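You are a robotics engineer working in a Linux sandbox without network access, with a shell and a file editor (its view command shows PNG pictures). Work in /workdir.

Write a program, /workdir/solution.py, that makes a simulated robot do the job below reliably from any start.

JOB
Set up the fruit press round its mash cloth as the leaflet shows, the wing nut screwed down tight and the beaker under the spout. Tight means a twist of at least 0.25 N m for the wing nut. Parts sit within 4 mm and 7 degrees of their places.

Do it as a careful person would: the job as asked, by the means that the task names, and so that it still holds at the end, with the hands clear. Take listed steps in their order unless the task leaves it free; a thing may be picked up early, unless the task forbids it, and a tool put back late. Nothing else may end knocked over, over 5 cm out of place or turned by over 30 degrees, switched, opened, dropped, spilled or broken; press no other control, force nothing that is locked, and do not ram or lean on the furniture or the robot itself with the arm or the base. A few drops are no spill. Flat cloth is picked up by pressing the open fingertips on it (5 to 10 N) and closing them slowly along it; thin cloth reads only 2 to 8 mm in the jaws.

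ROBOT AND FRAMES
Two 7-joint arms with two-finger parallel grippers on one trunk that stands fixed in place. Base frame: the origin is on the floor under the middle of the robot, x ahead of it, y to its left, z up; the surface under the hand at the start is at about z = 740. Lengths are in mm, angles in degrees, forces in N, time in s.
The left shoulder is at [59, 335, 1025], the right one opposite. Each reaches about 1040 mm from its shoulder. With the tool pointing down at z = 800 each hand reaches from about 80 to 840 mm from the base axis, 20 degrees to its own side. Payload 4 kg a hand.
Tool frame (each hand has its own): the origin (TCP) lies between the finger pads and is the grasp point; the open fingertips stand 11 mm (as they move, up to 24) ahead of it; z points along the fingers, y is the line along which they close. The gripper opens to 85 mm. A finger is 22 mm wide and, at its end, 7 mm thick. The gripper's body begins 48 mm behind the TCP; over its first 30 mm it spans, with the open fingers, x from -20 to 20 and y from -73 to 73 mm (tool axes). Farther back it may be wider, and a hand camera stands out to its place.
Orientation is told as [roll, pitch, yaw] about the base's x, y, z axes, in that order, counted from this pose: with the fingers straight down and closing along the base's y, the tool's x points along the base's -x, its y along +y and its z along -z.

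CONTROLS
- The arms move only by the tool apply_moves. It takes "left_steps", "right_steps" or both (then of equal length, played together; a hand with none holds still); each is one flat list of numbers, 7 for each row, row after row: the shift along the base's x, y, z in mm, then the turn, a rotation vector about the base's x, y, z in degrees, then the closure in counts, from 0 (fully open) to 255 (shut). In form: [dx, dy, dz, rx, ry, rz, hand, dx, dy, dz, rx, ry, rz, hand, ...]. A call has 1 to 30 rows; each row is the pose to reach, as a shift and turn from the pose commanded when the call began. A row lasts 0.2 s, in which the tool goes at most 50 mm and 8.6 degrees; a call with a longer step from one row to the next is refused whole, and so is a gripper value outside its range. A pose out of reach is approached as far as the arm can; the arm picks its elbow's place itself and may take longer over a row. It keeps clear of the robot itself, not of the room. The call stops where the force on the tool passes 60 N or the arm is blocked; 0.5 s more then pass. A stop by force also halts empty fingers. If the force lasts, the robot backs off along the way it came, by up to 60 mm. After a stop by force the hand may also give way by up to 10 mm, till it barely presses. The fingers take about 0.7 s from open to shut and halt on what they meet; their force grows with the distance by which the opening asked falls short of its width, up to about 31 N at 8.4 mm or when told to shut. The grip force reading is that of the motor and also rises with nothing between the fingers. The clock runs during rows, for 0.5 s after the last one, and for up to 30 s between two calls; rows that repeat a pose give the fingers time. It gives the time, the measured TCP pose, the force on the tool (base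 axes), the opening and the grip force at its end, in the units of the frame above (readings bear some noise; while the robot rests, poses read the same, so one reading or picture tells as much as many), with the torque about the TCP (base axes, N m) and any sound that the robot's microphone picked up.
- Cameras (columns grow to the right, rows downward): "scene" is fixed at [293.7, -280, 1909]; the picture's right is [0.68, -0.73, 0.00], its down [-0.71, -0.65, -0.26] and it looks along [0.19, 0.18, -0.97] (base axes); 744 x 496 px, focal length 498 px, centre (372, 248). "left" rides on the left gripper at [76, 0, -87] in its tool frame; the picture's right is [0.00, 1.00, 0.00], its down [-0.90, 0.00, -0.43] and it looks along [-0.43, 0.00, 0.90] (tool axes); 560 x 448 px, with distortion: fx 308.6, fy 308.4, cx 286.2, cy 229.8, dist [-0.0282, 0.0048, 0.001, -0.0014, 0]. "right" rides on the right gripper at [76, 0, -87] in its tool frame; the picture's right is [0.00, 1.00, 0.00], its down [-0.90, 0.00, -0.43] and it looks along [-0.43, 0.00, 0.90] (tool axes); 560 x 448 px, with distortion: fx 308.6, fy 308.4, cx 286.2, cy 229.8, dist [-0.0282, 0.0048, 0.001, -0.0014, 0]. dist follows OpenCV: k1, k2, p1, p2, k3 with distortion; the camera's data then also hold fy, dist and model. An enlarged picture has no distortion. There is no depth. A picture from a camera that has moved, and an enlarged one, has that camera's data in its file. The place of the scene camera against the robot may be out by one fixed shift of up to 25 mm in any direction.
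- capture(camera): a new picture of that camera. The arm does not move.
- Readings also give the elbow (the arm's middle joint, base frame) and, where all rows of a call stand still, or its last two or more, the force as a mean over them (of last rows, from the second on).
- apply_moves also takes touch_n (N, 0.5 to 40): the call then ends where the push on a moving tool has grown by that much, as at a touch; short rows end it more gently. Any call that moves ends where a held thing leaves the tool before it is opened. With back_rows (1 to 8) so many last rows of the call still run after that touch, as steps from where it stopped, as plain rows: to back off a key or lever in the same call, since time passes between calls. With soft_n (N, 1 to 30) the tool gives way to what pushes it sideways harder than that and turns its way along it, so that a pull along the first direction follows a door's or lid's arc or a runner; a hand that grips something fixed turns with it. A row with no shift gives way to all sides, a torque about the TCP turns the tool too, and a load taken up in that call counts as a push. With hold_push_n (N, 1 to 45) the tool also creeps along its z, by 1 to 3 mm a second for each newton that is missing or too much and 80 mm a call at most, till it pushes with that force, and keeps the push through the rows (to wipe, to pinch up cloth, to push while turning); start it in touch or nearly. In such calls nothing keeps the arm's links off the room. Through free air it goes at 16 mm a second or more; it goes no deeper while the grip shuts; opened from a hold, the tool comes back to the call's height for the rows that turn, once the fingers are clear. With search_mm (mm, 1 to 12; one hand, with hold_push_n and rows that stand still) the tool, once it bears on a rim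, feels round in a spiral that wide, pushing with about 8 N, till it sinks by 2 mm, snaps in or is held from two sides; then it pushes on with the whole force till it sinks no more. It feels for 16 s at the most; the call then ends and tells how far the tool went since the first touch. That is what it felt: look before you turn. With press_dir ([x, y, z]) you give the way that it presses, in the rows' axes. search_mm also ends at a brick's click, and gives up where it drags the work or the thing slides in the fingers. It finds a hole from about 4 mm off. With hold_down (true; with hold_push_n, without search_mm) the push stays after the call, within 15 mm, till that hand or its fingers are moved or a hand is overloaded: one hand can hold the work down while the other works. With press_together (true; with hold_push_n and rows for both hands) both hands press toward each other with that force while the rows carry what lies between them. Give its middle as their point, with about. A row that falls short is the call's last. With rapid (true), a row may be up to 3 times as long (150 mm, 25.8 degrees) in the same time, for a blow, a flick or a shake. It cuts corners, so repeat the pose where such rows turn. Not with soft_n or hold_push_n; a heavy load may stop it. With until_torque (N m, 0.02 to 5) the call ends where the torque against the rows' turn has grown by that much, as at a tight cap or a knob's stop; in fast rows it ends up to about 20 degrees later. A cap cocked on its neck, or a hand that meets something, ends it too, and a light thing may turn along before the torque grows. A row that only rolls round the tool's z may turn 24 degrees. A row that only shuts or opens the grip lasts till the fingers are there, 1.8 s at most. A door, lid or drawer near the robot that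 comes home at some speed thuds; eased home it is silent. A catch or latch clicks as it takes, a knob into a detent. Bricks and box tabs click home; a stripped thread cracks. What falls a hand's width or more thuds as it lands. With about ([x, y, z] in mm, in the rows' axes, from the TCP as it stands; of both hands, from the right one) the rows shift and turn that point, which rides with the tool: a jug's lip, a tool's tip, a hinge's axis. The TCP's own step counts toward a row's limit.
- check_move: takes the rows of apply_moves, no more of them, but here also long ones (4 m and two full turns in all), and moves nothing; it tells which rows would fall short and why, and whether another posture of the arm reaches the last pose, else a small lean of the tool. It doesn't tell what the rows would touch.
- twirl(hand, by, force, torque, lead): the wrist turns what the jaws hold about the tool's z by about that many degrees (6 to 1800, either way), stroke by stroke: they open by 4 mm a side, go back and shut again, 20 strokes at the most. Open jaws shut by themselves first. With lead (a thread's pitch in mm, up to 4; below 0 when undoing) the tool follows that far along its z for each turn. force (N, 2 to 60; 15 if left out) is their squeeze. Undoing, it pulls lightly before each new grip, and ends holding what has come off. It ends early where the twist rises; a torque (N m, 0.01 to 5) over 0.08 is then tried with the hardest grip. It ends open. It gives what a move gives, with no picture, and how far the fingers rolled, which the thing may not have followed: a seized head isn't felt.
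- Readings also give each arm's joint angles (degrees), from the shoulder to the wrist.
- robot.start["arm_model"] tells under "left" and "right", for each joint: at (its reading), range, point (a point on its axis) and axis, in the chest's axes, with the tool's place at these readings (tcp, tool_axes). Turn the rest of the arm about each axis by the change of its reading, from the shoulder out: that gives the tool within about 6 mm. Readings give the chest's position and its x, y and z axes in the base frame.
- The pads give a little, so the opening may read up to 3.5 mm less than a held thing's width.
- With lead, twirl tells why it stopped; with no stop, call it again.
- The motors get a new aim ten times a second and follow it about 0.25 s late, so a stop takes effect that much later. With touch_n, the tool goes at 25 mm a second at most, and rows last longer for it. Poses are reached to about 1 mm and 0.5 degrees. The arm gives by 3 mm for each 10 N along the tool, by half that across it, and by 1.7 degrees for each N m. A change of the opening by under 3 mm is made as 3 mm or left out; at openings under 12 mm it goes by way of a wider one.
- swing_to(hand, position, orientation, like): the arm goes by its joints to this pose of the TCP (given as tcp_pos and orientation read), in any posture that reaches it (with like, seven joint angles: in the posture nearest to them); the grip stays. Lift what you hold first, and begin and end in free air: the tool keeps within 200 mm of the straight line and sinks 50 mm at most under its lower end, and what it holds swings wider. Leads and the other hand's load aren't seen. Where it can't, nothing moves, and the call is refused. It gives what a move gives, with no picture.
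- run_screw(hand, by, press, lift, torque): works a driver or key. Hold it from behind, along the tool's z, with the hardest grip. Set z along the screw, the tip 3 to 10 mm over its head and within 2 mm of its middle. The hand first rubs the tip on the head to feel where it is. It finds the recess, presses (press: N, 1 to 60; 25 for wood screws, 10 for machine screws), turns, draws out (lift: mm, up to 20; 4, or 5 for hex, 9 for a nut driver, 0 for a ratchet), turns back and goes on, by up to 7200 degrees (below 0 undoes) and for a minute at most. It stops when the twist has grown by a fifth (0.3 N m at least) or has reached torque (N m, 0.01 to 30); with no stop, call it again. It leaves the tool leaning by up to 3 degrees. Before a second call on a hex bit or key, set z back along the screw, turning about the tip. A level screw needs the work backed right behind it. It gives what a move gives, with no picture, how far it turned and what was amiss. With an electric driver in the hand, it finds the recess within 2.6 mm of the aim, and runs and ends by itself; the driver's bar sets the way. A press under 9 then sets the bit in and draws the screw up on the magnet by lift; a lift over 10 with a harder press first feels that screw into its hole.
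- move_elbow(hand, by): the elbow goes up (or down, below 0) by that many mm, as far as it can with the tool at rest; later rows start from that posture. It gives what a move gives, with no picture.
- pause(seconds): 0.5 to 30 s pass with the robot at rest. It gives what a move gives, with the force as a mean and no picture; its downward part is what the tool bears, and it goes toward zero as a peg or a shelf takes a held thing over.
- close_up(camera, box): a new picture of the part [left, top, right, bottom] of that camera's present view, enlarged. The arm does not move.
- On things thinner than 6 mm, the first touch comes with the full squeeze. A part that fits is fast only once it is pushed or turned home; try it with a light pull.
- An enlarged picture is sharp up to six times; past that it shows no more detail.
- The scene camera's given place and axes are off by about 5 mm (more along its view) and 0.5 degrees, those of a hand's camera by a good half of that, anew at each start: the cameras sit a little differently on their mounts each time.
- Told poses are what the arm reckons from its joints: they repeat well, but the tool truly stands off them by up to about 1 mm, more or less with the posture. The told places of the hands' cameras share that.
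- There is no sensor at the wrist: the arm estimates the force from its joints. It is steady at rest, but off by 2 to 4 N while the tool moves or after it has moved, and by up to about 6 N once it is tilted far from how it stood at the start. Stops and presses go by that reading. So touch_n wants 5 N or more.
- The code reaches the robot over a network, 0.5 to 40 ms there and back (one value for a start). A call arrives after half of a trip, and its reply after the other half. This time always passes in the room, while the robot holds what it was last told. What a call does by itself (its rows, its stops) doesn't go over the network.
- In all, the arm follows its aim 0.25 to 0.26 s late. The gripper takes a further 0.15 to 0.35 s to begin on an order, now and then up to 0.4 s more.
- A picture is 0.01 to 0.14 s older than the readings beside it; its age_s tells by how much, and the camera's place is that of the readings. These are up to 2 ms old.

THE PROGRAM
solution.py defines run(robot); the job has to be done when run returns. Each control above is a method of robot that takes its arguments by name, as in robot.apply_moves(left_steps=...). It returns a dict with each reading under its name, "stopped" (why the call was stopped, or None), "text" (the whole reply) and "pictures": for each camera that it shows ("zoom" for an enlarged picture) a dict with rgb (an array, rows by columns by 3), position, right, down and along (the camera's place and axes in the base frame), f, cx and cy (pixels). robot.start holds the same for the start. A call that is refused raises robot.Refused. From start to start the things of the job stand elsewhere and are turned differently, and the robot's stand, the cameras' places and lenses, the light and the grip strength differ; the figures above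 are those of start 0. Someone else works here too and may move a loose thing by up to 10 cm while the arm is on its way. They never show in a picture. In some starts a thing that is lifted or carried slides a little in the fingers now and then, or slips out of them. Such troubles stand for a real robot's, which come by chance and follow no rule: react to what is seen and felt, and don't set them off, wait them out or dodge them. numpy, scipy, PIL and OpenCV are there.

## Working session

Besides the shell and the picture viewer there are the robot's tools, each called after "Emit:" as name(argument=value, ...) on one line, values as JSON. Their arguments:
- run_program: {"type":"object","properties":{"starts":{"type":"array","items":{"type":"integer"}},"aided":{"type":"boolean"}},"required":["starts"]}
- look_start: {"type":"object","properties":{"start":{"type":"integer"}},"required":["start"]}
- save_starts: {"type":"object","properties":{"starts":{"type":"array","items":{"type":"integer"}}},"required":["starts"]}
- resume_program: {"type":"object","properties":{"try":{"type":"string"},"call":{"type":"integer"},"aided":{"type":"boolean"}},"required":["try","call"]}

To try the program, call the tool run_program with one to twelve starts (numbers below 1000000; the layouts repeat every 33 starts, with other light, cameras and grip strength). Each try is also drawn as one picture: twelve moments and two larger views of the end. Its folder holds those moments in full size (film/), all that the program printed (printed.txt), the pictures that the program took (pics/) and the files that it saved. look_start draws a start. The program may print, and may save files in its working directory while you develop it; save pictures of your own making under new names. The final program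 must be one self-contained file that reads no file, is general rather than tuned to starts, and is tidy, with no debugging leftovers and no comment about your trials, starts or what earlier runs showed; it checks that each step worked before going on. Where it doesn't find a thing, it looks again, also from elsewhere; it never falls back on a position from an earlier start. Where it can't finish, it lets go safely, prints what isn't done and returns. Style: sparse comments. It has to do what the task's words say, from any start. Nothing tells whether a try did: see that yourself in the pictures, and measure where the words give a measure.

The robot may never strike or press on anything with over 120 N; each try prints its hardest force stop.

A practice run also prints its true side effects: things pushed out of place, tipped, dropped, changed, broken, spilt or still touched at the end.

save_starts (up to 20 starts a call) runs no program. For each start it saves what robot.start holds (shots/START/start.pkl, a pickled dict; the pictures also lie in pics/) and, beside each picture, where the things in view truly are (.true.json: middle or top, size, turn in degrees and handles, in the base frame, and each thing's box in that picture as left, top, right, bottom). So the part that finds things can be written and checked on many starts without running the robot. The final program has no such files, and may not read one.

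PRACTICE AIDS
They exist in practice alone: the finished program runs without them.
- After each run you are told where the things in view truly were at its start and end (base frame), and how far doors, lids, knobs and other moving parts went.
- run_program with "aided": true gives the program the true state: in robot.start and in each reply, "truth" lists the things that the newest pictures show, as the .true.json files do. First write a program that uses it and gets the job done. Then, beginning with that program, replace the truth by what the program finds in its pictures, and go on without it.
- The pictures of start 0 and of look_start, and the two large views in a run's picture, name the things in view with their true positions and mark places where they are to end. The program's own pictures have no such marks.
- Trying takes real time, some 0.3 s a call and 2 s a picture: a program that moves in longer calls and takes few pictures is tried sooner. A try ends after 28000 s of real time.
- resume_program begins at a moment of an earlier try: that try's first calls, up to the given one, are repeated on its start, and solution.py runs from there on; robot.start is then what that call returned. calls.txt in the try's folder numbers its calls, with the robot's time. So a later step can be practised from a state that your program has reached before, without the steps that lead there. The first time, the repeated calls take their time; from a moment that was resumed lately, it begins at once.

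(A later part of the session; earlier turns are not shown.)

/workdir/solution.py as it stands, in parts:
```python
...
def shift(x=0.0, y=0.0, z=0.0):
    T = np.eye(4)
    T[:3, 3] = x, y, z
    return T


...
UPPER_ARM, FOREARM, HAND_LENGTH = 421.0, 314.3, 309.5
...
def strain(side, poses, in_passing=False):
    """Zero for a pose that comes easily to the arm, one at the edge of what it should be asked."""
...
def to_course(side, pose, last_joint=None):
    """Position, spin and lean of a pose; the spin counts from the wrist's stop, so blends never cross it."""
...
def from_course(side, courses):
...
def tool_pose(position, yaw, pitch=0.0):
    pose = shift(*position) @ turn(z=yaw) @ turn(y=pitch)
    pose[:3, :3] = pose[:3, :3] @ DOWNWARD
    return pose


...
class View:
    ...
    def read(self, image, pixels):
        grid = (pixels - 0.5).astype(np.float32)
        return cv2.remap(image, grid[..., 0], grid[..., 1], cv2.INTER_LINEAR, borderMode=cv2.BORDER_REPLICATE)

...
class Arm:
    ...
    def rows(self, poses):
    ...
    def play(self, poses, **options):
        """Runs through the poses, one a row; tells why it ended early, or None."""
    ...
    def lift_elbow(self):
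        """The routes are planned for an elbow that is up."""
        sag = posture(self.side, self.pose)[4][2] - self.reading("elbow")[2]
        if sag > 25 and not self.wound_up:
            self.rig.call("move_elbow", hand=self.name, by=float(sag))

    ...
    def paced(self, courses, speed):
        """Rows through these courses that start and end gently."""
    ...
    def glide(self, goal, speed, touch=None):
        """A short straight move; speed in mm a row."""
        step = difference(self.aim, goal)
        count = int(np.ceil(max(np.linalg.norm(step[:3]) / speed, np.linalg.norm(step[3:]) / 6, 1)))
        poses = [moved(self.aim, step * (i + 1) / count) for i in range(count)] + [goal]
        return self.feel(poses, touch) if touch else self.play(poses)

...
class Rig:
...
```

```bash
cd /workdir; tail -n 90 runs/039_start26/calls.txt | cut -c1-250 | paste - - - ; ls runs/039_start26/pics | grep png | tail -40 | paste - - - - - - - -; cat runs/039_start26/printed.txt
```

```text
334 574.2 s move_elbow	335 575.1 s apply_moves	336 576.0 s move_elbow
337 576.8 s apply_moves	338 577.6 s move_elbow	339 578.5 s apply_moves
340 579.3 s move_elbow	341 580.2 s apply_moves	342 581.0 s move_elbow
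343 581.9 s apply_moves	344 582.7 s move_elbow	345 583.5 s apply_moves
346 584.4 s move_elbow	347 585.9 s pause	348 586.7 s apply_moves
349 587.6 s move_elbow	350 588.4 s apply_moves	351 589.2 s move_elbow
352 590.0 s apply_moves	353 590.9 s move_elbow	354 591.7 s apply_moves
355 592.5 s move_elbow	356 593.4 s apply_moves	357 594.2 s move_elbow
358 595.0 s apply_moves	359 595.9 s move_elbow	360 596.7 s apply_moves
361 597.6 s move_elbow	362 598.3 s apply_moves	363 599.2 s move_elbow
364 600.0 s apply_moves	365 600.9 s move_elbow	366 601.7 s apply_moves
367 602.6 s move_elbow	368 603.4 s apply_moves	369 604.2 s move_elbow
370 605.1 s apply_moves	371 605.9 s move_elbow	372 606.8 s apply_moves
373 607.6 s move_elbow	374 608.4 s apply_moves	375 609.3 s move_elbow
376 610.1 s apply_moves	377 611.0 s move_elbow	378 611.8 s apply_moves
379 612.6 s move_elbow	380 613.5 s apply_moves	381 614.3 s move_elbow
382 615.2 s apply_moves	383 616.0 s move_elbow	384 617.5 s pause
385 618.4 s apply_moves	386 619.2 s move_elbow	387 620.0 s apply_moves
388 620.8 s move_elbow	389 621.7 s apply_moves	390 622.5 s move_elbow
391 623.4 s apply_moves	392 624.2 s move_elbow	393 625.0 s apply_moves
394 625.9 s move_elbow	395 626.7 s apply_moves	396 627.5 s move_elbow
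397 628.4 s apply_moves	398 629.2 s move_elbow	399 630.0 s apply_moves
400 630.8 s move_elbow	401 631.7 s apply_moves	402 632.5 s move_elbow
403 633.4 s apply_moves	404 634.2 s move_elbow	405 635.1 s apply_moves
406 635.9 s move_elbow	407 636.7 s apply_moves	408 637.6 s move_elbow
409 638.4 s apply_moves	410 639.3 s move_elbow	411 640.1 s apply_moves
412 640.9 s move_elbow	413 641.8 s apply_moves	414 642.6 s move_elbow
415 643.5 s apply_moves	416 644.3 s move_elbow	417 645.2 s apply_moves
418 646.0 s move_elbow	419 646.9 s apply_moves	420 647.7 s move_elbow
421 649.2 s pause	422 650.1 s apply_moves	423 650.9 s move_elbow
186_left.png	189_left.png	194_left.png	196_left.png	201_left.png	204_left.png	207_left.png	209_left.png
212_left.png	216_left.png	219_left.png	224_left.png	227_left.png	229_left.png	231_left.png	233_left.png
238_left.png	241_right.png	245_right.png	249_right.png	251_right.png	253_right.png	255_right.png	259_right.png
262_right.png	266_right.png	269_right.png	273_right.png	276_right.png	278_right.png	281_right.png	283_right.png
286_right.png	288_right.png	290_right.png	294_right.png	298_right.png	301_right.png	304_right.png	306_right.png
Setback: the arm was stopped: stopped in row 11 (right hand): the held thing left the tool; the commanded pose is now the measured one
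Setback: the hand was caught on its way out
Setback: the press is not where it was
Setback: the press is not where it was
Setback: the press is not where it was
Setback: the press is not where it was
Setback: the arm was stopped: out of reach
Not done: upper block, pressure plate, wing nut, beaker, tightening the wing nut
```

View /workdir/runs/039_start26/film.png

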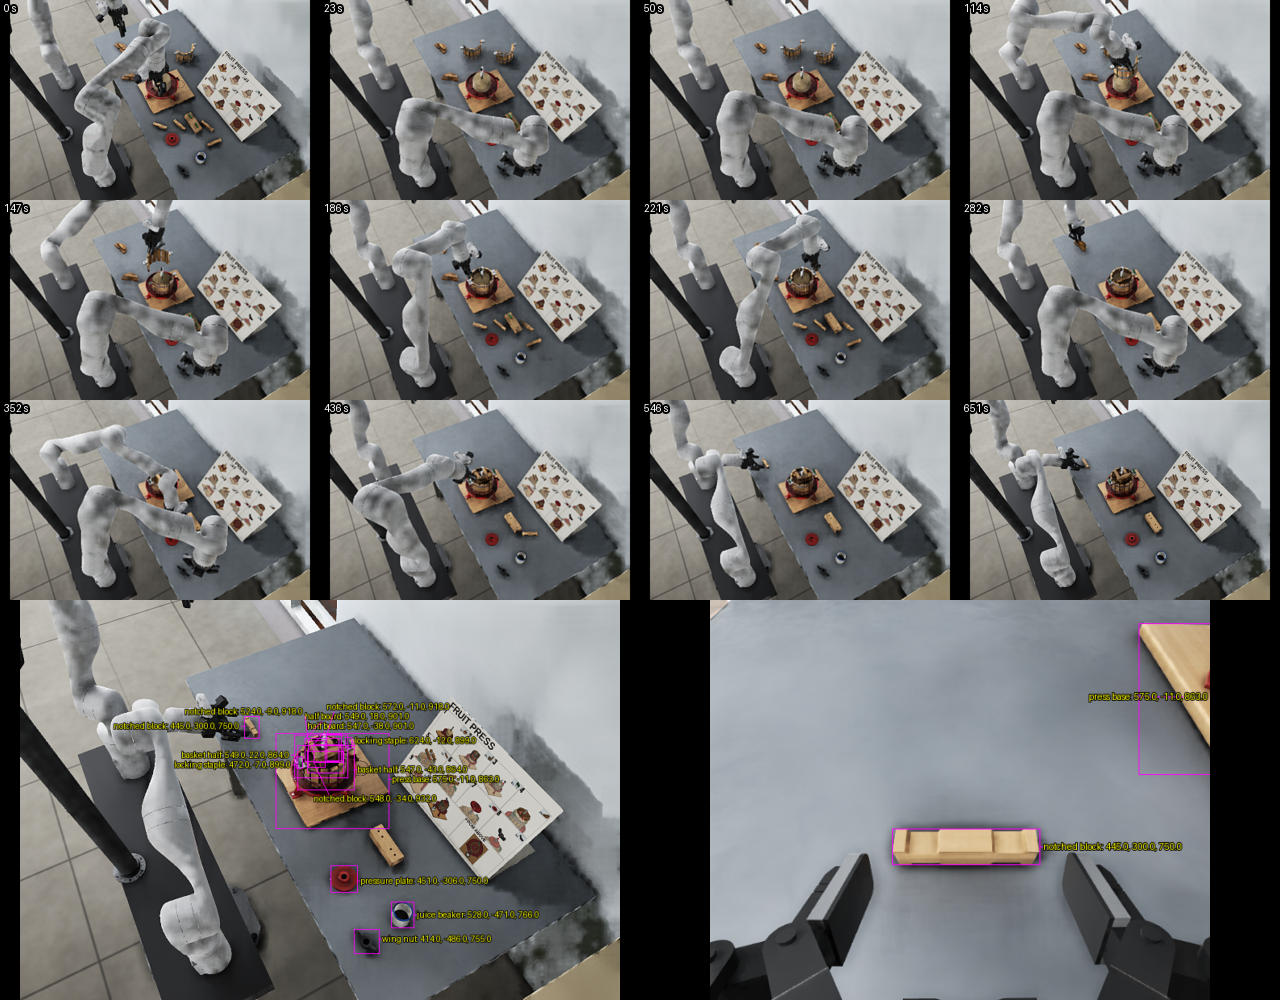

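```bash
cd /workdir; sed -n 285,330p runs/039_start26/calls.txt | paste - - - ; echo; sed -n 330,390p runs/039_start27/calls.txt | paste - - - -; cat runs/039_start26/pics/306_right.json; cat runs/039_start26/pics/304_right.json
```

```text
285 532.6 s move_elbow	286 533.5 s apply_moves	287 534.4 s move_elbow
288 535.1 s apply_moves	289 536.0 s move_elbow	290 536.8 s apply_moves
291 537.7 s move_elbow	292 538.5 s apply_moves	293 539.4 s move_elbow
294 540.2 s apply_moves	295 541.0 s move_elbow	296 541.9 s apply_moves
297 542.7 s move_elbow	298 543.5 s apply_moves	299 544.4 s move_elbow
300 545.2 s apply_moves	301 546.0 s move_elbow	302 546.9 s apply_moves
303 547.7 s move_elbow	304 548.5 s apply_moves	305 549.4 s move_elbow
306 550.2 s apply_moves	307 551.0 s move_elbow	308 551.8 s apply_moves
309 552.7 s move_elbow	310 554.2 s pause	311 555.0 s apply_moves
312 555.9 s move_elbow	313 556.7 s apply_moves	314 557.5 s move_elbow
315 558.4 s apply_moves	316 559.2 s move_elbow	317 560.1 s apply_moves
318 560.9 s move_elbow	319 561.7 s apply_moves	320 562.5 s move_elbow
321 563.4 s apply_moves	322 564.2 s move_elbow	323 565.1 s apply_moves
324 565.9 s move_elbow	325 566.7 s apply_moves	326 567.5 s move_elbow
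327 568.4 s apply_moves	328 569.2 s move_elbow	329 570.1 s apply_moves
330 570.9 s move_elbow		

330 670.8 s pause	331 672.7 s apply_moves	332 673.6 s move_elbow	333 674.4 s apply_moves
334 675.2 s move_elbow	335 676.0 s apply_moves	336 676.9 s move_elbow	337 677.7 s apply_moves
338 678.6 s move_elbow	339 679.4 s apply_moves	340 680.2 s move_elbow	341 681.0 s apply_moves
342 681.8 s move_elbow	343 682.7 s apply_moves	344 683.5 s move_elbow	345 684.3 s apply_moves
346 685.1 s move_elbow	347 686.0 s apply_moves	348 686.9 s move_elbow	349 687.7 s apply_moves
350 688.5 s move_elbow	351 689.4 s apply_moves	352 690.2 s move_elbow	353 691.0 s apply_moves
354 691.8 s move_elbow	355 692.7 s apply_moves	356 693.5 s move_elbow	357 694.4 s apply_moves
358 695.2 s move_elbow	359 696.0 s apply_moves	360 696.8 s move_elbow	361 697.7 s apply_moves
362 698.5 s move_elbow	363 699.4 s apply_moves	364 700.2 s move_elbow	365 701.0 s apply_moves
366 701.8 s move_elbow	367 703.4 s pause	368 704.2 s apply_moves	369 705.0 s move_elbow
370 705.8 s apply_moves	371 706.6 s move_elbow	372 707.5 s apply_moves	373 708.3 s move_elbow
374 709.1 s apply_moves	375 710.0 s move_elbow	376 710.8 s apply_moves	377 711.6 s move_elbow
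378 712.4 s apply_moves	379 713.2 s move_elbow	380 714.1 s apply_moves	381 714.9 s move_elbow
382 715.7 s apply_moves	383 716.5 s move_elbow	384 717.4 s apply_moves	385 718.2 s move_elbow
386 719.1 s apply_moves	387 719.9 s move_elbow	388 720.7 s apply_moves	389 721.5 s move_elbow
390 722.4 s apply_moves			
{"position": [398.3, 299.8, 883.8], "right": [0.0002, -1.0, -0.0023], "down": [-0.8452, 0.0012, -0.5346], "along": [0.5346, 0.002, -0.8451], "f": 308.6, "cx": 286.2, "cy": 229.8, "fy": 308.4, "dist": [-0.0282, 0.0048, 0.001, -0.0014, 0], "model": "radial", "age_s": 0.03}{"position": [395.9, 299.3, 907.9], "right": [0.0015, -1.0, -0.0004], "down": [-0.8242, -0.001, -0.5663], "along": [0.5663, 0.0011, -0.8242], "f": 308.6, "cx": 286.2, "cy": 229.8, "fy": 308.4, "dist": [-0.0282, 0.0048, 0.001, -0.0014, 0], "model": "radial", "age_s": 0.016}
```

View /workdir/runs/039_start27/film.png

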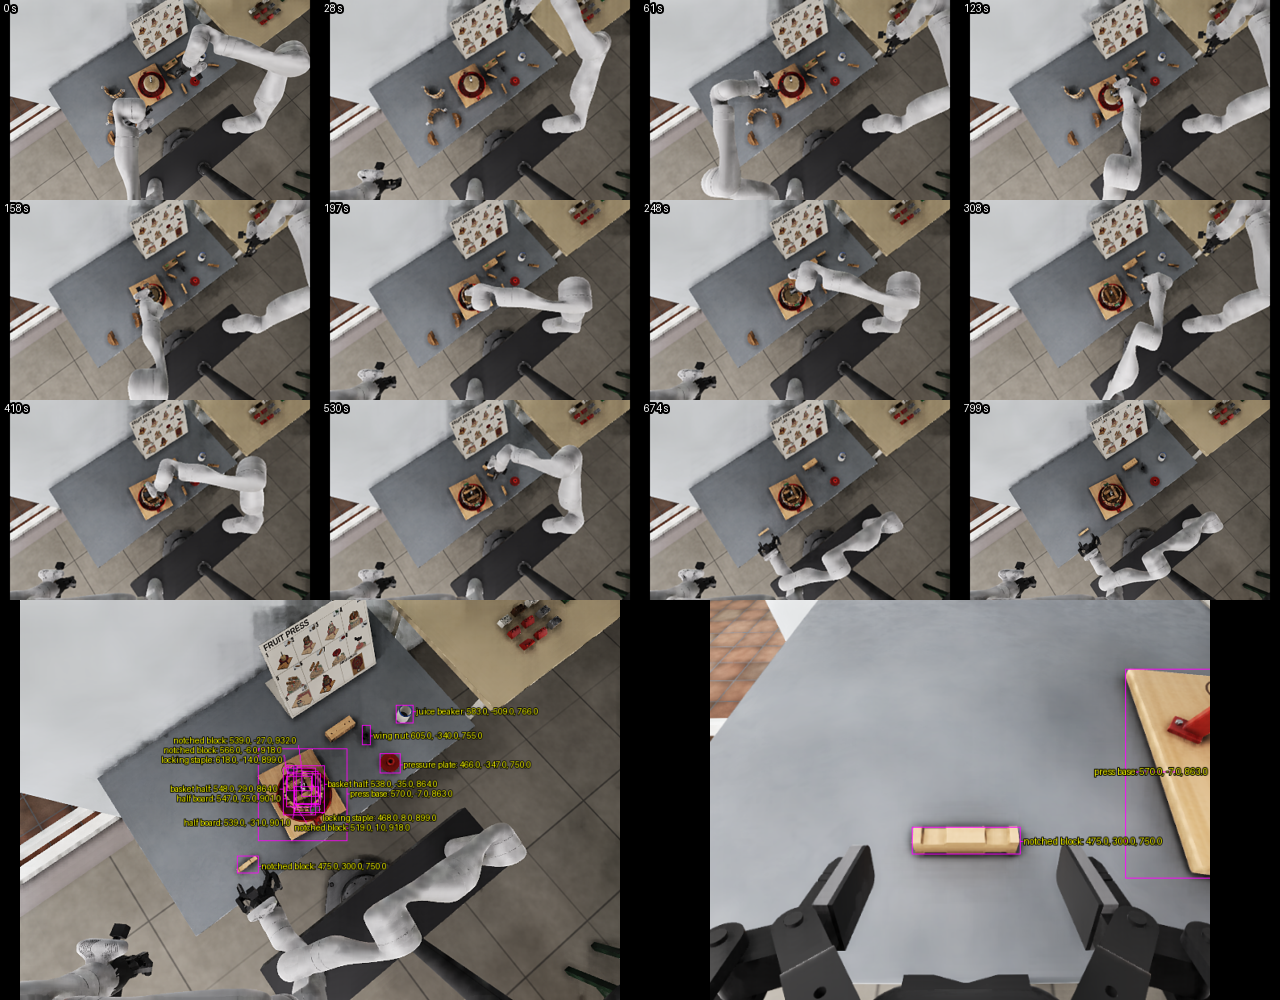

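```bash
cd /workdir; sed -n 255,284p runs/039_start26/calls.txt | paste - - - ; sed -n 315,331p runs/039_start27/calls.txt | paste - - - -; cat > /tmp/probe.py <<'EOF'
def run(robot):
    print(robot.start["text"])
    print(robot.start.get("arm_model"))
    for d in ([0,0,30],[30,0,0],[-30,0,0],[0,-30,0],[0,30,0],[20,-20,20],[0,0,-10]):
        try:
            r=robot.check_move(right_steps=d+[0,0,0,0]); print(d, r["text"][:600])
        except robot.Refused as e: print(d,'refused',e)
    r=robot.apply_moves(right_steps=[0,0,15,0,0,0,0, 0,0,30,0,0,0,0]); print(r["text"])
    r=robot.move_elbow(hand="right",by=150.0); print(r["text"])
    r=robot.move_elbow(hand="left",by=-150.0); print(r["text"])
EOF
cp /tmp/probe.py solution.py
```

```text
255 492.0 s apply_moves	256 492.9 s apply_moves	257 492.9 s capture
258 494.1 s apply_moves	259 496.2 s apply_moves	260 498.1 s apply_moves
261 498.1 s capture	262 499.9 s apply_moves	263 501.0 s apply_moves
264 501.0 s capture	265 508.2 s apply_moves	266 513.1 s apply_moves
267 513.2 s capture	268 515.3 s apply_moves	269 515.3 s capture
270 518.0 s apply_moves	271 519.4 s apply_moves	272 520.9 s apply_moves
273 522.4 s pause	274 523.5 s apply_moves	275 524.3 s move_elbow
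276 525.1 s apply_moves	277 526.0 s move_elbow	278 526.8 s apply_moves
279 527.6 s move_elbow	280 528.5 s apply_moves	281 529.3 s move_elbow
282 530.2 s apply_moves	283 531.0 s move_elbow	284 531.8 s apply_moves
315 643.8 s apply_moves	316 645.6 s apply_moves	317 645.6 s capture	318 647.4 s apply_moves
319 648.5 s apply_moves	320 648.5 s capture	321 655.7 s apply_moves	322 659.2 s apply_moves
323 661.2 s move_elbow	324 661.2 s capture	325 663.3 s apply_moves	326 663.4 s capture
327 666.1 s apply_moves	328 667.2 s apply_moves	329 669.3 s apply_moves	330 670.8 s pause
331 672.7 s apply_moves			
```

Emit:
resume_program(try="039_start26", call=272)

```text
start 26: the program ran to its end; ended at 528 s after 10 calls; force stops 0; side effects: none; picture: runs/040_start26/film.png
truly, at the start (base frame, mm): press base middle [575.0, -11.0, 863.0], turned 88.0 degrees; basket half middle [821.0, 151.0, 786.0], turned -87.0 degrees; locking staple middle [603.0, -247.0, 767.0], turned -89.0 degrees; basket half middle [648.0, 286.0, 786.0], turned -95.0 degrees; locking staple middle [604.0, -311.0, 767.0], turned -89.0 degrees; half board middle [430.0, 187.0, 753.0], turned 53.0 degrees; half board middle [482.0, 447.0, 753.0], turned 13.0 degrees; notched block middle [641.0, -433.0, 750.0], turned -6.0 degrees; notched block middle [530.0, -254.0, 750.0], turned -72.0 degrees; notched block middle [431.0, -207.0, 750.0], turned -48.0 degrees; notched block middle [664.0, -332.0, 750.0], turned -72.0 degrees; pressure plate middle [451.0, -306.0, 750.0], turned -174.0 degrees; juice beaker middle [528.0, -471.0, 766.0], turned -7.0 degrees; wing nut middle [414.0, -486.0, 755.0], turned -72.0 degrees; staple block middle [604.0, -279.0, 755.0], turned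 -89.0 degrees
truly, at the end (base frame, mm): press base middle [575.0, -11.0, 863.0], turned 88.0 degrees; basket half middle [547.0, -43.0, 864.0], turned -92.0 degrees; locking staple middle [624.0, -12.0, 899.0], turned -93.0 degrees; basket half middle [549.0, 22.0, 864.0], turned 88.0 degrees; locking staple middle [472.0, -7.0, 899.0], turned -93.0 degrees; half board middle [547.0, -38.0, 901.0], turned -92.0 degrees; half board middle [549.0, 18.0, 901.0], turned 88.0 degrees; notched block middle [548.0, -34.0, 932.0], turned -2.0 degrees; notched block middle [572.0, -11.0, 918.0], turned -92.0 degrees; notched block middle [524.0, -9.0, 918.0], turned 88.0 degrees; notched block middle [445.0, 300.0, 750.0], turned 90.0 degrees; pressure plate middle [451.0, -306.0, 750.0], turned -174.0 degrees; juice beaker middle [528.0, -471.0, 766.0], turned -7.0 degrees; wing nut middle [414.0, -486.0, 755.0], turned -72.0 degrees
10.0 mm and 0.0 degrees; no clear posture reaches the last pose from here; it does with the tool turned by [8.0, 0.0, 13.0] degrees about the base axes)
clock: 522.0
left_tcp_pos: [399.8, 569.7, 1080.4]
left_orientation: [0.1, -0.2, 139.8]
left_force: [-2.1, -1.0, 0.0]
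left_wrist_torque: [0.11, -0.36, -0.06]
left_finger_gap: 20.0
left_grasp_force: 0.0
left_joint angles: [-43.2, 14.9, -10.7, 83.0, 2.9, 82.4, 72.7]
left_elbow: [134.7, 408.0, 1432.0]
right_tcp_pos: [411.5, 299.6, 788.7]
right_orientation: [-0.2, 57.9, 179.9]
right_force: [-1.9, 2.1, -2.6]
right_wrist_torque: [-0.01, -0.14, -0.3]
right_finger_gap: 85.1
right_grasp_force: 0.1
right_joint angles: [81.3, 71.4, -1.3, 59.6, 70.2, 64.6, -124.1]
right_elbow: [126.1, 63.1, 1158.9]
right hand out of reach, approached as far as the arm can: row 2 (row 2: the arm would meet the other arm; short by 7.0 mm and 0.0 degrees)
right joints allow a turn about the tool's z of: [10.0, -300.0]
chest position: [0.1, 0.1, 1025.0]
chest axes: [[1.0, 0.0, 0.0], [0.0, 1.0, 0.0], [0.0, 0.0, 1.0]]
clock: 522.8
left_tcp_pos: [399.8, 569.7, 1080.4]
left_orientation: [0.1, -0.2, 139.8]
left_force: [-2.0, -1.0, -0.1]
left_wrist_torque: [0.1, -0.34, -0.04]
left_finger_gap: 20.0
left_grasp_force: 0.0
left_joint angles: [-43.2, 14.9, -10.7, 83.0, 2.9, 82.4, 72.7]
left_elbow: [133.9, 408.1, 1432.1]
right_tcp_pos: [411.2, 299.6, 788.5]
right_orientation: [-0.1, 58.0, 179.9]
right_force: [-1.8, 1.9, -3.0]
right_wrist_torque: [-0.01, -0.17, -0.27]
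right_finger_gap: 85.1
right_grasp_force: 0.1
right_joint angles: [81.3, 71.4, -1.3, 59.6, 70.2, 64.6, -124.1]
right_elbow: [126.1, 63.1, 1158.9]
right hand out of reach, approached as far as the arm can: row 1
chest position: [0.1, 0.1, 1025.0]
chest axes: [[1.0, 0.0, 0.0], [0.0, 1.0, 0.0], [0.0, 0.0, 1.0]]
clock: 527.5
left_tcp_pos: [399.8, 569.9, 1080.1]
left_orientation: [0.1, -0.2, 139.8]
left_force: [1.5, 1.0, -1.3]
left_wrist_torque: [-0.19, 0.16, -0.18]
left_finger_gap: 20.0
left_grasp_force: 0.1
left_joint angles: [12.4, 50.7, 111.8, 85.0, -49.7, 109.9, 128.0]
left_elbow: [384.9, 273.1, 1287.0]
right_tcp_pos: [411.2, 299.7, 788.7]
right_orientation: [-0.1, 58.0, 179.9]
right_force: [-2.0, 1.8, -2.8]
right_wrist_torque: [0.0, -0.16, -0.26]
right_finger_gap: 85.1
right_grasp_force: 0.0
right_joint angles: [81.3, 71.4, -1.3, 59.6, 70.2, 64.6, -124.1]
right_elbow: [126.1, 63.1, 1158.9]
chest position: [0.1, 0.1, 1025.0]
chest axes: [[1.0, 0.0, 0.0], [0.0, 1.0, 0.0], [0.0, 0.0, 1.0]]
```

```bash
cd /workdir; cp keep/final1.py solution.py; head -c 6000 runs/040_start26/printed.txt; python - <<'EOF'
import pickle,glob
f=sorted(glob.glob('/workdir/shots/*/start.pkl'))[0]
s=pickle.load(open(f,'rb')); 
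import pprint; pprint.pprint(s['arm_model'],width=200,compact=True)
EOF
```

```text
clock: 520.9
left_tcp_pos: [399.7, 569.7, 1080.4]
left_orientation: [0.1, -0.2, 139.8]
left_force: [-2.1, -1.1, 0.0]
left_wrist_torque: [0.13, -0.36, -0.05]
left_finger_gap: 20.0
left_grasp_force: 0.1
left_joint angles: [-43.2, 15.0, -10.7, 83.0, 2.9, 82.4, 72.7]
left_elbow: [134.7, 408.0, 1432.0]
right_tcp_pos: [410.5, 299.4, 764.9]
right_orientation: [-0.1, 57.9, 179.9]
right_force: [-0.9, 0.3, -1.7]
right_wrist_torque: [0.05, 0.01, -0.11]
right_finger_gap: 85.1
right_grasp_force: 0.1
right_joint angles: [81.4, 73.9, -1.2, 58.7, 70.8, 64.0, -125.7]
right_elbow: [125.9, 69.0, 1142.0]
right hand out of reach, approached as far as the arm can: row 5 (row 5: the arm would meet the robot's body; short by 3.0 mm and 0.0 degrees)
right joints allow a turn about the tool's z of: [0.0, -300.0]
chest position: [0.1, 0.1, 1025.0]
chest axes: [[1.0, 0.0, 0.0], [0.0, 1.0, 0.0], [0.0, 0.0, 1.0]]
{'left': {'at': [3.54, 9.54, -20.14, 80.15, 3.28, 90.86, 156.65], 'range': [[-175.0, 175.0], [-126.0, 126.0], [-175.0, 175.0], [2.0, 145.0], [-175.0, 175.0], [-117.0, 117.0], [-175.0, 175.0]], 'point': [[60.0, 330.0, -128.4], [60.3, 335.4, 0.0], [95.5, 339.6, 207.5], [127.8, 331.6, 415.3], [316.5, 243.1, 418.9], [413.7, 200.9, 420.5], [413.7, 200.7, 253.1]], 'axis': [[0.0, 0.0, -1.0], [0.0618, 0.9981, 0.0], [0.1654, -0.0102, 0.9862], [0.3969, 0.9161, -0.057], [0.9178, -0.3967, 0.0154], [0.3967, 0.9179, 0.0002], [0.0004, 0.0, -1.0]], 'slides': [False, False, False, False, False, False, False], 'tcp': [413.7, 200.7, 111.0], 'tool_axes': [[-1.0, 0.0004, -0.0004], [0.0004, 1.0, 0.0], [0.0004, 0.0, -1.0]]}, 'right': {'at': [-13.86, 15.15, -47.82, 80.15, 11.15, 89.45, 146.95], 'range': [[-175.0, 175.0], [-126.0, 126.0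], [-175.0, 175.0], [2.0, 145.0], [-175.0, 175.0], [-117.0, 117.0], [-175.0, 175.0]], 'point': [[60.0, -330.0, -128.4], [58.7, -335.2, 0.0], [110.6, -354.6, 203.1], [160.6, -362.5, 407.4], [331.9, -243.6, 407.0], [420.6, -185.7, 406.1], [420.7, -185.4, 238.7]], 'axis': [[0.0, 0.0, 1.0], [0.2396, 0.9709, 0.0], [-0.2538, 0.0626, -0.9652], [-0.5336, 0.8233, 0.1937], [-0.8383, -0.5451, 0.0079], [-0.5452, 0.8383, 0.0004], [-0.0012, -0.0013, 1.0]], 'slides': [False, False, False, False, False, False, False], 'tcp': [420.9, -185.2, 96.6], 'tool_axes': [[-1.0, 0.0003, -0.0012], [0.0003, 1.0, 0.0013], [0.0012, 0.0013, -1.0]]}}
[0, 0, 30] right hand would fall short: row 1 (row 1: the arm would meet the other arm; short by 6.0 mm and 0.0 degrees; no clear posture reaches the last pose from here; it does with the tool turned by [8.0, 0.0, 13.0] degrees about the base axes)
[30, 0, 0] every row is in reach
[-30, 0, 0] right hand would fall short: row 1 (row 1: the arm would meet the robot's body; short by 30.0 mm and 0.0 degrees; no clear posture reaches the last pose from here; it does with the tool turned by [8.0, 0.0, 13.0] degrees about the base axes)
[0, -30, 0] every row is in reach
[0, 30, 0] right hand would fall short: row 1 (row 1: the arm would meet the robot's body; short by 30.0 mm and 0.0 degrees; no clear posture reaches the last pose from here; it does with the tool turned by [8.0, 0.0, 13.0] degrees about the base axes)
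[20, -20, 20] every row is in reach
[0, 0, -10] right hand would fall short: row 1 (row 1: the arm would meet the robot's body; short by 10.0 mm and 0.0 degrees; no clear posture reaches the last pose from here; it does with the tool turned by [8.0, 0.0, 13.0] degrees about the base axes)
clock: 522.0
left_tcp_pos: [399.8, 569.7, 1080.4]
left_orientation: [0.1, -0.2, 139.8]
left_force: [-2.1, -1.0, 0.0]
left_wrist_torque: [0.11, -0.36, -0.06]
left_finger_gap: 20.0
left_grasp_force: 0.0
left_joint angles: [-43.2, 14.9, -10.7, 83.0, 2.9, 82.4, 72.7]
left_elbow: [134.7, 408.0, 1432.0]
right_tcp_pos: [411.5, 299.6, 788.7]
right_orientation: [-0.2, 57.9, 179.9]
right_force: [-1.9, 2.1, -2.6]
right_wrist_torque: [-0.01, -0.14, -0.3]
right_finger_gap: 85.1
right_grasp_force: 0.1
right_joint angles: [81.3, 71.4, -1.3, 59.6, 70.2, 64.6, -124.1]
right_elbow: [126.1, 63.1, 1158.9]
right hand out of reach, approached as far as the arm can: row 2 (row 2: the arm would meet the other arm; short by 7.0 mm and 0.0 degrees)
right joints allow a turn about the tool's z of: [10.0, -300.0]
chest position: [0.1, 0.1, 1025.0]
chest axes: [[1.0, 0.0, 0.0], [0.0, 1.0, 0.0], [0.0, 0.0, 1.0]]
clock: 522.8
left_tcp_pos: [399.8, 569.7, 1080.4]
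left_orientation: [0.1, -0.2, 139.8]
left_force: [-2.0, -1.0, -0.1]
left_wrist_torque: [0.1, -0.34, -0.04]
left_finger_gap: 20.0
left_grasp_force: 0.0
left_joint angles: [-43.2, 14.9, -10.7, 83.0, 2.9, 82.4, 72.7]
left_elbow: [133.9, 408.1, 1432.1]
right_tcp_pos: [411.2, 299.6, 788.5]
right_orientation: [-0.1, 58.0, 179.9]
right_force: [-1.8, 1.9, -3.0]
right_wrist_torque: [-0.01, -0.17, -0.27]
right_finger_gap: 85.1
right_grasp_force: 0.1
right_joint angles: [81.3, 71.4, -1.3, 59.6, 70.2, 64.6, -124.1]
right_elbow: [126.1, 63.1, 1158.9]
right hand out of reach, approached as far as the arm can: row 1
chest position: [0.1, 0.1, 1025.0]
chest axes: [[1.0, 0.0, 0.0], [0.0, 1.0, 0.0], [0.0, 0.0, 1.0]]
clock: 527.5
left_tcp_pos: [399.8, 569.9, 1080.1]
left_orientation: [0.1, -0.2, 139.8]
left_force: [1.5, 1.0, -1.3]
left_wrist_torque: [-0.19, 0.16, -0.18]
left_finger_gap: 20.0
left_grasp_force: 0.1
left_joint angles: [12.4, 50.7, 111.8, 85.0, -49.7, 109.9, 128.0]
left_elbow: [384.9, 273.1, 1287.0]
right_tcp_pos: [411.2, 299.7, 788.7]
right_orientation: [-0.1, 58.0, 179.9]
right_force: [-2.0, 1.8, -2.8]
right_wrist_torque: [0.0, -0.16, -0.26]
right_finger_gap: 85.1
right_grasp_force: 0.0
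right_joint angles: [81.3, 71.4, -1.3, 59.6, 70.2, 64.6, -124.1]
right_elbow: [126.1, 63.1, 1158.9]
chest position: [0.1, 0.1, 1025.0]
chest axes: [[1.0, 0.0, 0.0], [0.0, 1.0, 0.0], [0.0, 0.0, 1.0]]
{'left': {'at': [-6.59, 16.37, -42.57, 75.73, 11.0, 92.06, 145.63],
          'axis': [[0.0, 0.0, -1.0], [-0.1147, 0.9934, 0.0], [0.28, 0.0323, 0.9595], [0.5604, 0.806, -0.1907], [0.8245, -0.5648, 0.0354], [0.5652, 0.825, 0.0001], [-0.0003, 0.0004, -1.0]],
          'point': [[60.0, 330.0, -128.4], [59.4, 335.3, 0.0], [117.6, 348.5, 201.9], [172.9, 350.1, 404.9], [341.2, 227.3, 413.5], [428.4, 167.3, 417.3], [428.2, 167.2, 249.8]],
          'range': [[-175.0, 175.0], [-126.0, 126.0], [-175.0, 175.0], [2.0, 145.0], [-175.0, 175.0], [-117.0, 117.0], [-175.0, 175.0]],
          'slides': [False, False, False, False, False, False, False],
          'tcp': [428.2, 167.3, 107.8],
          'tool_axes': [[-1.0, 0.0008, 0.0003], [0.0008, 1.0, 0.0004], [-0.0003, 0.0004, -1.0]]},
 'right': {'at': [-22.01, 12.72, -51.39, 86.19, 9.92, 85.83, 150.64],
           'axis': [[0.0, 0.0, 1.0], [0.3747, 0.9271, 0.0], [-0.2041, 0.0825, -0.9755], [-0.4728, 0.8642, 0.172], [-0.8688, -0.4898, 0.0723], [-0.4911, 0.8711, 0.0002], [-0.0002, -0.0004, 1.0]],
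           'point': [[60.0, -330.0, -128.4], [58.0, -335.0, 0.0], [98.5, -358.2, 205.2], [138.5, -370.1, 411.5], [316.5, -262.5, 397.6], [408.5, -210.5, 389.9], [408.4, -210.2, 222.4]],
           'range': [[-175.0, 175.0], [-126.0, 126.0], [-175.0, 175.0], [2.0, 145.0], [-175.0, 175.0], [-117.0, 117.0], [-175.0, 175.0]],
           'slides': [False, False, False, False, False, False, False],
           'tcp': [408.5, -210.2, 80.4],
           'tool_axes': [[-1.0, -0.0009, -0.0002], [-0.0009, 1.0, 0.0004], [0.0002, 0.0004, -1.0]]}}
```

```bash
cd /workdir; cat dev/t_lying.py; cat dev/t_plan.py; cat dev/res.py; cat dev/e11.py; nproc; free -g | head -2; ls dev; ls shots | tr '\n' ' '
```

```text
exec(open('/workdir/dev/base.py').read())
class Fake:
    start={f'{s}_{k}':v for s in SIDES for k,v in (('tcp_pos',[400,0,1000]),('orientation',[0,0,0]))}
RESTS=dict(up=np.eye(4),side=ON_EDGE,back=turn(y=90),face=turn(y=-91.4),over=turn(x=180),roll=turn(y=14)@ON_EDGE,tips=turn(x=131),lying=turn(x=89))
rng=np.random.default_rng(int(sys.argv[1]))
for name,ri in [a.split(':') for a in sys.argv[2:]]:
  K=KK[name]
  for rep in range(3):
    k=int(rng.integers(20))
    job=Job(Fake()); job.things=[Thing(KK[n],T) for n,T in tposes(k)]; out=[]; t0=time.time()
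    if not job.of_kind(HOLDER):
        a,b=job.of_kind(STAPLE); job.things.append(Thing(HOLDER,shift(*(a.pose[:2,3]+b.pose[:2,3])/2,TABLE)@turn(z=heading(a.pose))))
    job.table=outline_of(job.things)
    while job.next_places()[0].kind is not K or len(job.next_places())>1:
        P=job.next_places()[0]; c=[t for t in job.of_kind(P.kind) if not t.place]
        if not c: c=[Thing(P.kind,np.eye(4))]; job.things+=c
        c[0].place=P; c[0].pose=job.base.pose@P.pose
    c=[t for t in job.of_kind(K) if not t.place]
    if not c: continue
    t=c[0]; p0=t.pose[:2,3].copy(); board=ri.endswith('B')
    for _ in range(2000):
        if board: t.pose=job.base.pose@shift(rng.uniform(-105,105),rng.uniform(-155,100),14.2)@turn(z=rng.uniform(0,360))@K.shape.resting(RESTS[ri[:-1]])
        else: t.pose=shift(*(p0+rng.normal(0,60,2)),TABLE)@turn(z=rng.uniform(0,360))@K.shape.resting(RESTS[ri])
        if board and np.linalg.norm((t.middle-job.base.pose[:3,3])[:2])<100: continue
        if (board or not job.on_press(t)) and all(o.shape.distance(apply(inverse(o.pose)@t.pose,t.shape.points)).min()>(1,-.2)[board] for o in job.things if o is not t): break
    at=(apply(inverse(job.base.pose),t.middle) if board else t.middle)[:2].round(); P=job.next_places()
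    while not t.place and len(out)<5:
        try: m=job.choose(job.next_places())
        except Setback as e: out.append('NONE'); break
        u=m.thing; j=best_goal(m.side,u.kind,m.grip,m.spot,[x for x in job.things if x is not u])[1]
        l0=180-tilt(m.source@m.grip.pose)
        u.pose=m.spot.poses[j]; u.place=m.spot.place; T=u.pose@m.grip.pose
        if m.spot.support and not u.place: u.pose=raised(u.pose,-4)
        out.append(f"{'*' if u is not t else ''}{'PLACE' if u.place else 'bed' if u.toppled else 'stand'}:{'L' if m.side>0 else 'R'}{m.cost:.1f}/{l0:.0f}>{180-tilt(T):.0f}w{m.grip.width}")
    if "NONE" in out: pickle.dump([(x.kind.name,x.pose,PLACES.index(x.place) if x.place else None) for x in job.things],open(f"/tmp/none_{name}_{ri}_{k}.pkl","wb"))
    print(name,ri,k,at,' '.join(out),f'{time.time()-t0:.0f}s',flush=True)
exec(open('/workdir/dev/base.py').read())
import types
class Fake:
    start={f'{s}_{k}':v for s in SIDES for k,v in (('tcp_pos',[400,0,1000]),('orientation',[0,0,0]))}
def leaf(k):
    return []
for k in map(int,sys.argv[1:]):
    job=Job(Fake()); job.things=[Thing(KK[n],T) for n,T in tposes(k)]; out=[]; t0=time.time()
    if not job.of_kind(HOLDER):
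        a,b=job.of_kind(STAPLE); job.things.append(Thing(HOLDER,shift(*(a.pose[:2,3]+b.pose[:2,3])/2,TABLE)@turn(z=heading(a.pose))))
    job.table=outline_of(job.things)
    while job.next_places() and len(out)<25:
        P=job.next_places()
        try: m=job.choose(P)
        except Setback as e:
            out.append(f'{P[0].name[:5]}:NONE'); c=[t for t in job.of_kind(P[0].kind) if not t.place]
            if not c: c=[Thing(P[0].kind,np.eye(4))]; job.things+=c
            c[0].place=P[0]; c[0].pose=job.base.pose@P[0].pose; continue
        t=m.thing; j=best_goal(m.side,t.kind,m.grip,m.spot,[x for x in job.things if x is not t])[1]
        t.pose=m.spot.poses[j]; t.place=m.spot.place; T=t.pose@m.grip.pose
        out.append(f"{t.place.name[:3] if t.place else 'VIA'}:{'L' if m.side>0 else 'R'}{m.cost:.1f}/{180-tilt(T):.0f}"+(f'w{m.grip.width}' if m.grip.width in(6,80) else ''))
    sp=job.choose_spanner()
    print(k,' '.join(out),f'span {sp.lean} {sp.cost:.1f} {time.time()-t0:.0f}s',flush=True)
# usage: res.py RUNDIR CALL exp.py -> solution.py that resumes from that mark
import sys,pickle,base64,zlib,subprocess
exec(open('/workdir/dev/base.py').read())
run_,call,exp=sys.argv[1],int(sys.argv[2]),sys.argv[3]
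m=pickle.load(open(run_+'/marks.pkl','rb'))
st=pickle.loads(m[call][1])
st['table']=outline_of([Thing(KINDS[n],T) for n,T,p in pickle.loads(m[min(m)][1])['things']])
subprocess.run(['/workdir/dev/mk.sh',exp])
open('/workdir/solution.py','a').write(f"\nFIRST_CALL={call}\nSTATE={base64.b64encode(zlib.compress(pickle.dumps(st)))!r}\n")
print(m[call][0])
def exp(robot):
    job=Job(robot); first=job.next_places()[0]; adv=job.advance
    step=[s for s in STEPS if first in s][0]
    job.advance=lambda: bool(job.open_places(step)) and adv()
    job.work(); job.finish()
run=recorded(exp)
2
               total        used        free      shared  buff/cache   available
Mem:               3           0           3           0           0           3
b2.pkl
b3.pkl
base.py
bundle.py
calls.py
core.py
e1.py
e10.py
e11.py
e2.py
e3.py
e4.py
e5.py
e6.py
e7.py
e8.py
e9.py
ed.py
ends.py
final.py
lib0.py
lint.py
measure.py
mk.sh
models0.py
mont.py
rec.py
rect.py
res.py
rv.py
sk.py
t_cal.py
t_cal2.py
t_drops.py
t_find.py
t_hold.py
t_low.py
t_lying.py
t_mark.py
t_moved.py
t_plan.py
t_push.py
t_scores.py
t_seek.py
t_stray.py
t_survey.py
t_where.py
truth.py
0 1 10 11 12 13 14 15 16 17 18 19 2 3 4 5 6 7 8 9 
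```

```bash
cd /workdir; cat > dev/e12.py <<'EOF'
def run(robot):
    import pickle,time
    rig=Rig(robot); arm=rig.arms[1]; rng=np.random.default_rng(1)
    print(arm.glide(shift(100,-150,150)@arm.aim,20)); home=tool_pose((430,-100,1050),200,0)
    print(arm.play(arm.paced([arm.course,to_course(-1,home)],40))); arm.lift_elbow(); print(rig.readings['text'])
    c0=arm.course; out=[]; t0=time.time()
    while len(out)<900 and time.time()-t0<900:
        a=rng.uniform(0,2*np.pi); l=rng.uniform(0,70)
        c=np.r_[rng.uniform(300,800),rng.uniform(-600,400),rng.choice([rng.uniform(750,800),rng.uniform(750,1180)]),rng.uniform(20,340),l*np.cos(a),l*np.sin(a)]
        P=from_course(-1,np.linspace(c0,c,21)[1:])
        if strain(-1,P,True).max()>1 or strain(-1,P[-1])>1: continue
        w=P[-1][:3,3]-HAND_LENGTH*P[-1][:3,2]
        if w[0]>260 and rng.uniform()>0.12: continue
        try: t=robot.check_move(**arm.rows(P))['text']
        except robot.Refused as e: t='refused '+str(e)
        out.append((P,t))
    pickle.dump(out,open('probe.pkl','wb')); print(len(out),time.time()-t0)
EOF
cat src/*.py dev/e12.py > solution.py; python -c "import ast;ast.parse(open('solution.py').read())"; tail -c 300 src/75_nut.py | cat -A | tail -2; head -c 100 src/80_job.py
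```

```text
                raise Setback("the hand was stopped over the wing nut")$
        return False$
# ---------------------------------------------------------------- the job

MOST_TRIES = 45
MOST_IN_
```

Emit:
resume_program(try="039_start26", call=272)

```text
start 26: the program ran to its end; ended at 558 s after 903 calls; force stops 0; side effects: none; picture: runs/041_start26/film.png
truly, at the start (base frame, mm): press base middle [575.0, -11.0, 863.0], turned 88.0 degrees; basket half middle [821.0, 151.0, 786.0], turned -87.0 degrees; locking staple middle [603.0, -247.0, 767.0], turned -89.0 degrees; basket half middle [648.0, 286.0, 786.0], turned -95.0 degrees; locking staple middle [604.0, -311.0, 767.0], turned -89.0 degrees; half board middle [430.0, 187.0, 753.0], turned 53.0 degrees; half board middle [482.0, 447.0, 753.0], turned 13.0 degrees; notched block middle [641.0, -433.0, 750.0], turned -6.0 degrees; notched block middle [530.0, -254.0, 750.0], turned -72.0 degrees; notched block middle [431.0, -207.0, 750.0], turned -48.0 degrees; notched block middle [664.0, -332.0, 750.0], turned -72.0 degrees; pressure plate middle [451.0, -306.0, 750.0], turned -174.0 degrees; juice beaker middle [528.0, -471.0, 766.0], turned -7.0 degrees; wing nut middle [414.0, -486.0, 755.0], turned -72.0 degrees; staple block middle [604.0, -279.0, 755.0], turned -89.0 degrees
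truly, at the end (base frame, mm): press base middle [575.0, -11.0, 863.0], turned 88.0 degrees; basket half middle [547.0, -43.0, 864.0], turned -92.0 degrees; locking staple middle [624.0, -12.0, 899.0], turned -93.0 degrees; basket half middle [549.0, 22.0, 864.0], turned 88.0 degrees; locking staple middle [472.0, -7.0, 899.0], turned -93.0 degrees; half board middle [547.0, -38.0, 901.0], turned -92.0 degrees; half board middle [549.0, 18.0, 901.0], turned 88.0 degrees; notched block middle [548.0, -34.0, 932.0], turned -2.0 degrees; notched block middle [572.0, -11.0, 918.0], turned -92.0 degrees; notched block middle [524.0, -9.0, 918.0], turned 88.0 degrees; notched block middle [445.0, 300.0, 750.0], turned 90.0 degrees; pressure plate middle [451.0, -306.0, 750.0], turned -174.0 degrees; juice beaker middle [528.0, -471.0, 766.0], turned -7.0 degrees; wing nut middle [414.0, -486.0, 755.0], turned -72.0 degrees; staple block middle [603.0, -278.0, 755.0], turned -90.0 degrees
None
None
elbow 29 [11.8, 20.2, -28.7, 83.7, 9.8, 78.4, -20.7] [ 0.2   0.8   0.1   0.07 -0.19  0.3 ] 528.8
clock: 528.8
left_tcp_pos: [399.8, 569.7, 1080.4]
left_orientation: [0.1, -0.2, 139.8]
left_force: [-1.6, -0.3, -0.3]
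left_wrist_torque: [-0.07, -0.22, -0.09]
left_finger_gap: 20.0
left_grasp_force: 0.0
left_joint angles: [-43.2, 14.9, -10.7, 83.0, 2.9, 82.4, 72.7]
left_elbow: [134.0, 407.0, 1432.1]
right_tcp_pos: [430.2, -99.2, 1050.1]
right_orientation: [0.0, 0.2, -159.7]
right_force: [0.0, -0.1, 0.6]
right_wrist_torque: [-0.01, 0.15, 0.06]
right_finger_gap: 85.1
right_grasp_force: 0.1
right_joint angles: [11.8, 20.2, -28.7, 83.7, 9.8, 78.4, -20.7]
right_elbow: [200.9, -307.0, 1421.0]
chest position: [0.1, 0.1, 1025.0]
chest axes: [[1.0, 0.0, 0.0], [0.0, 1.0, 0.0], [0.0, 0.0, 1.0]]
900 85.04781937599182
```

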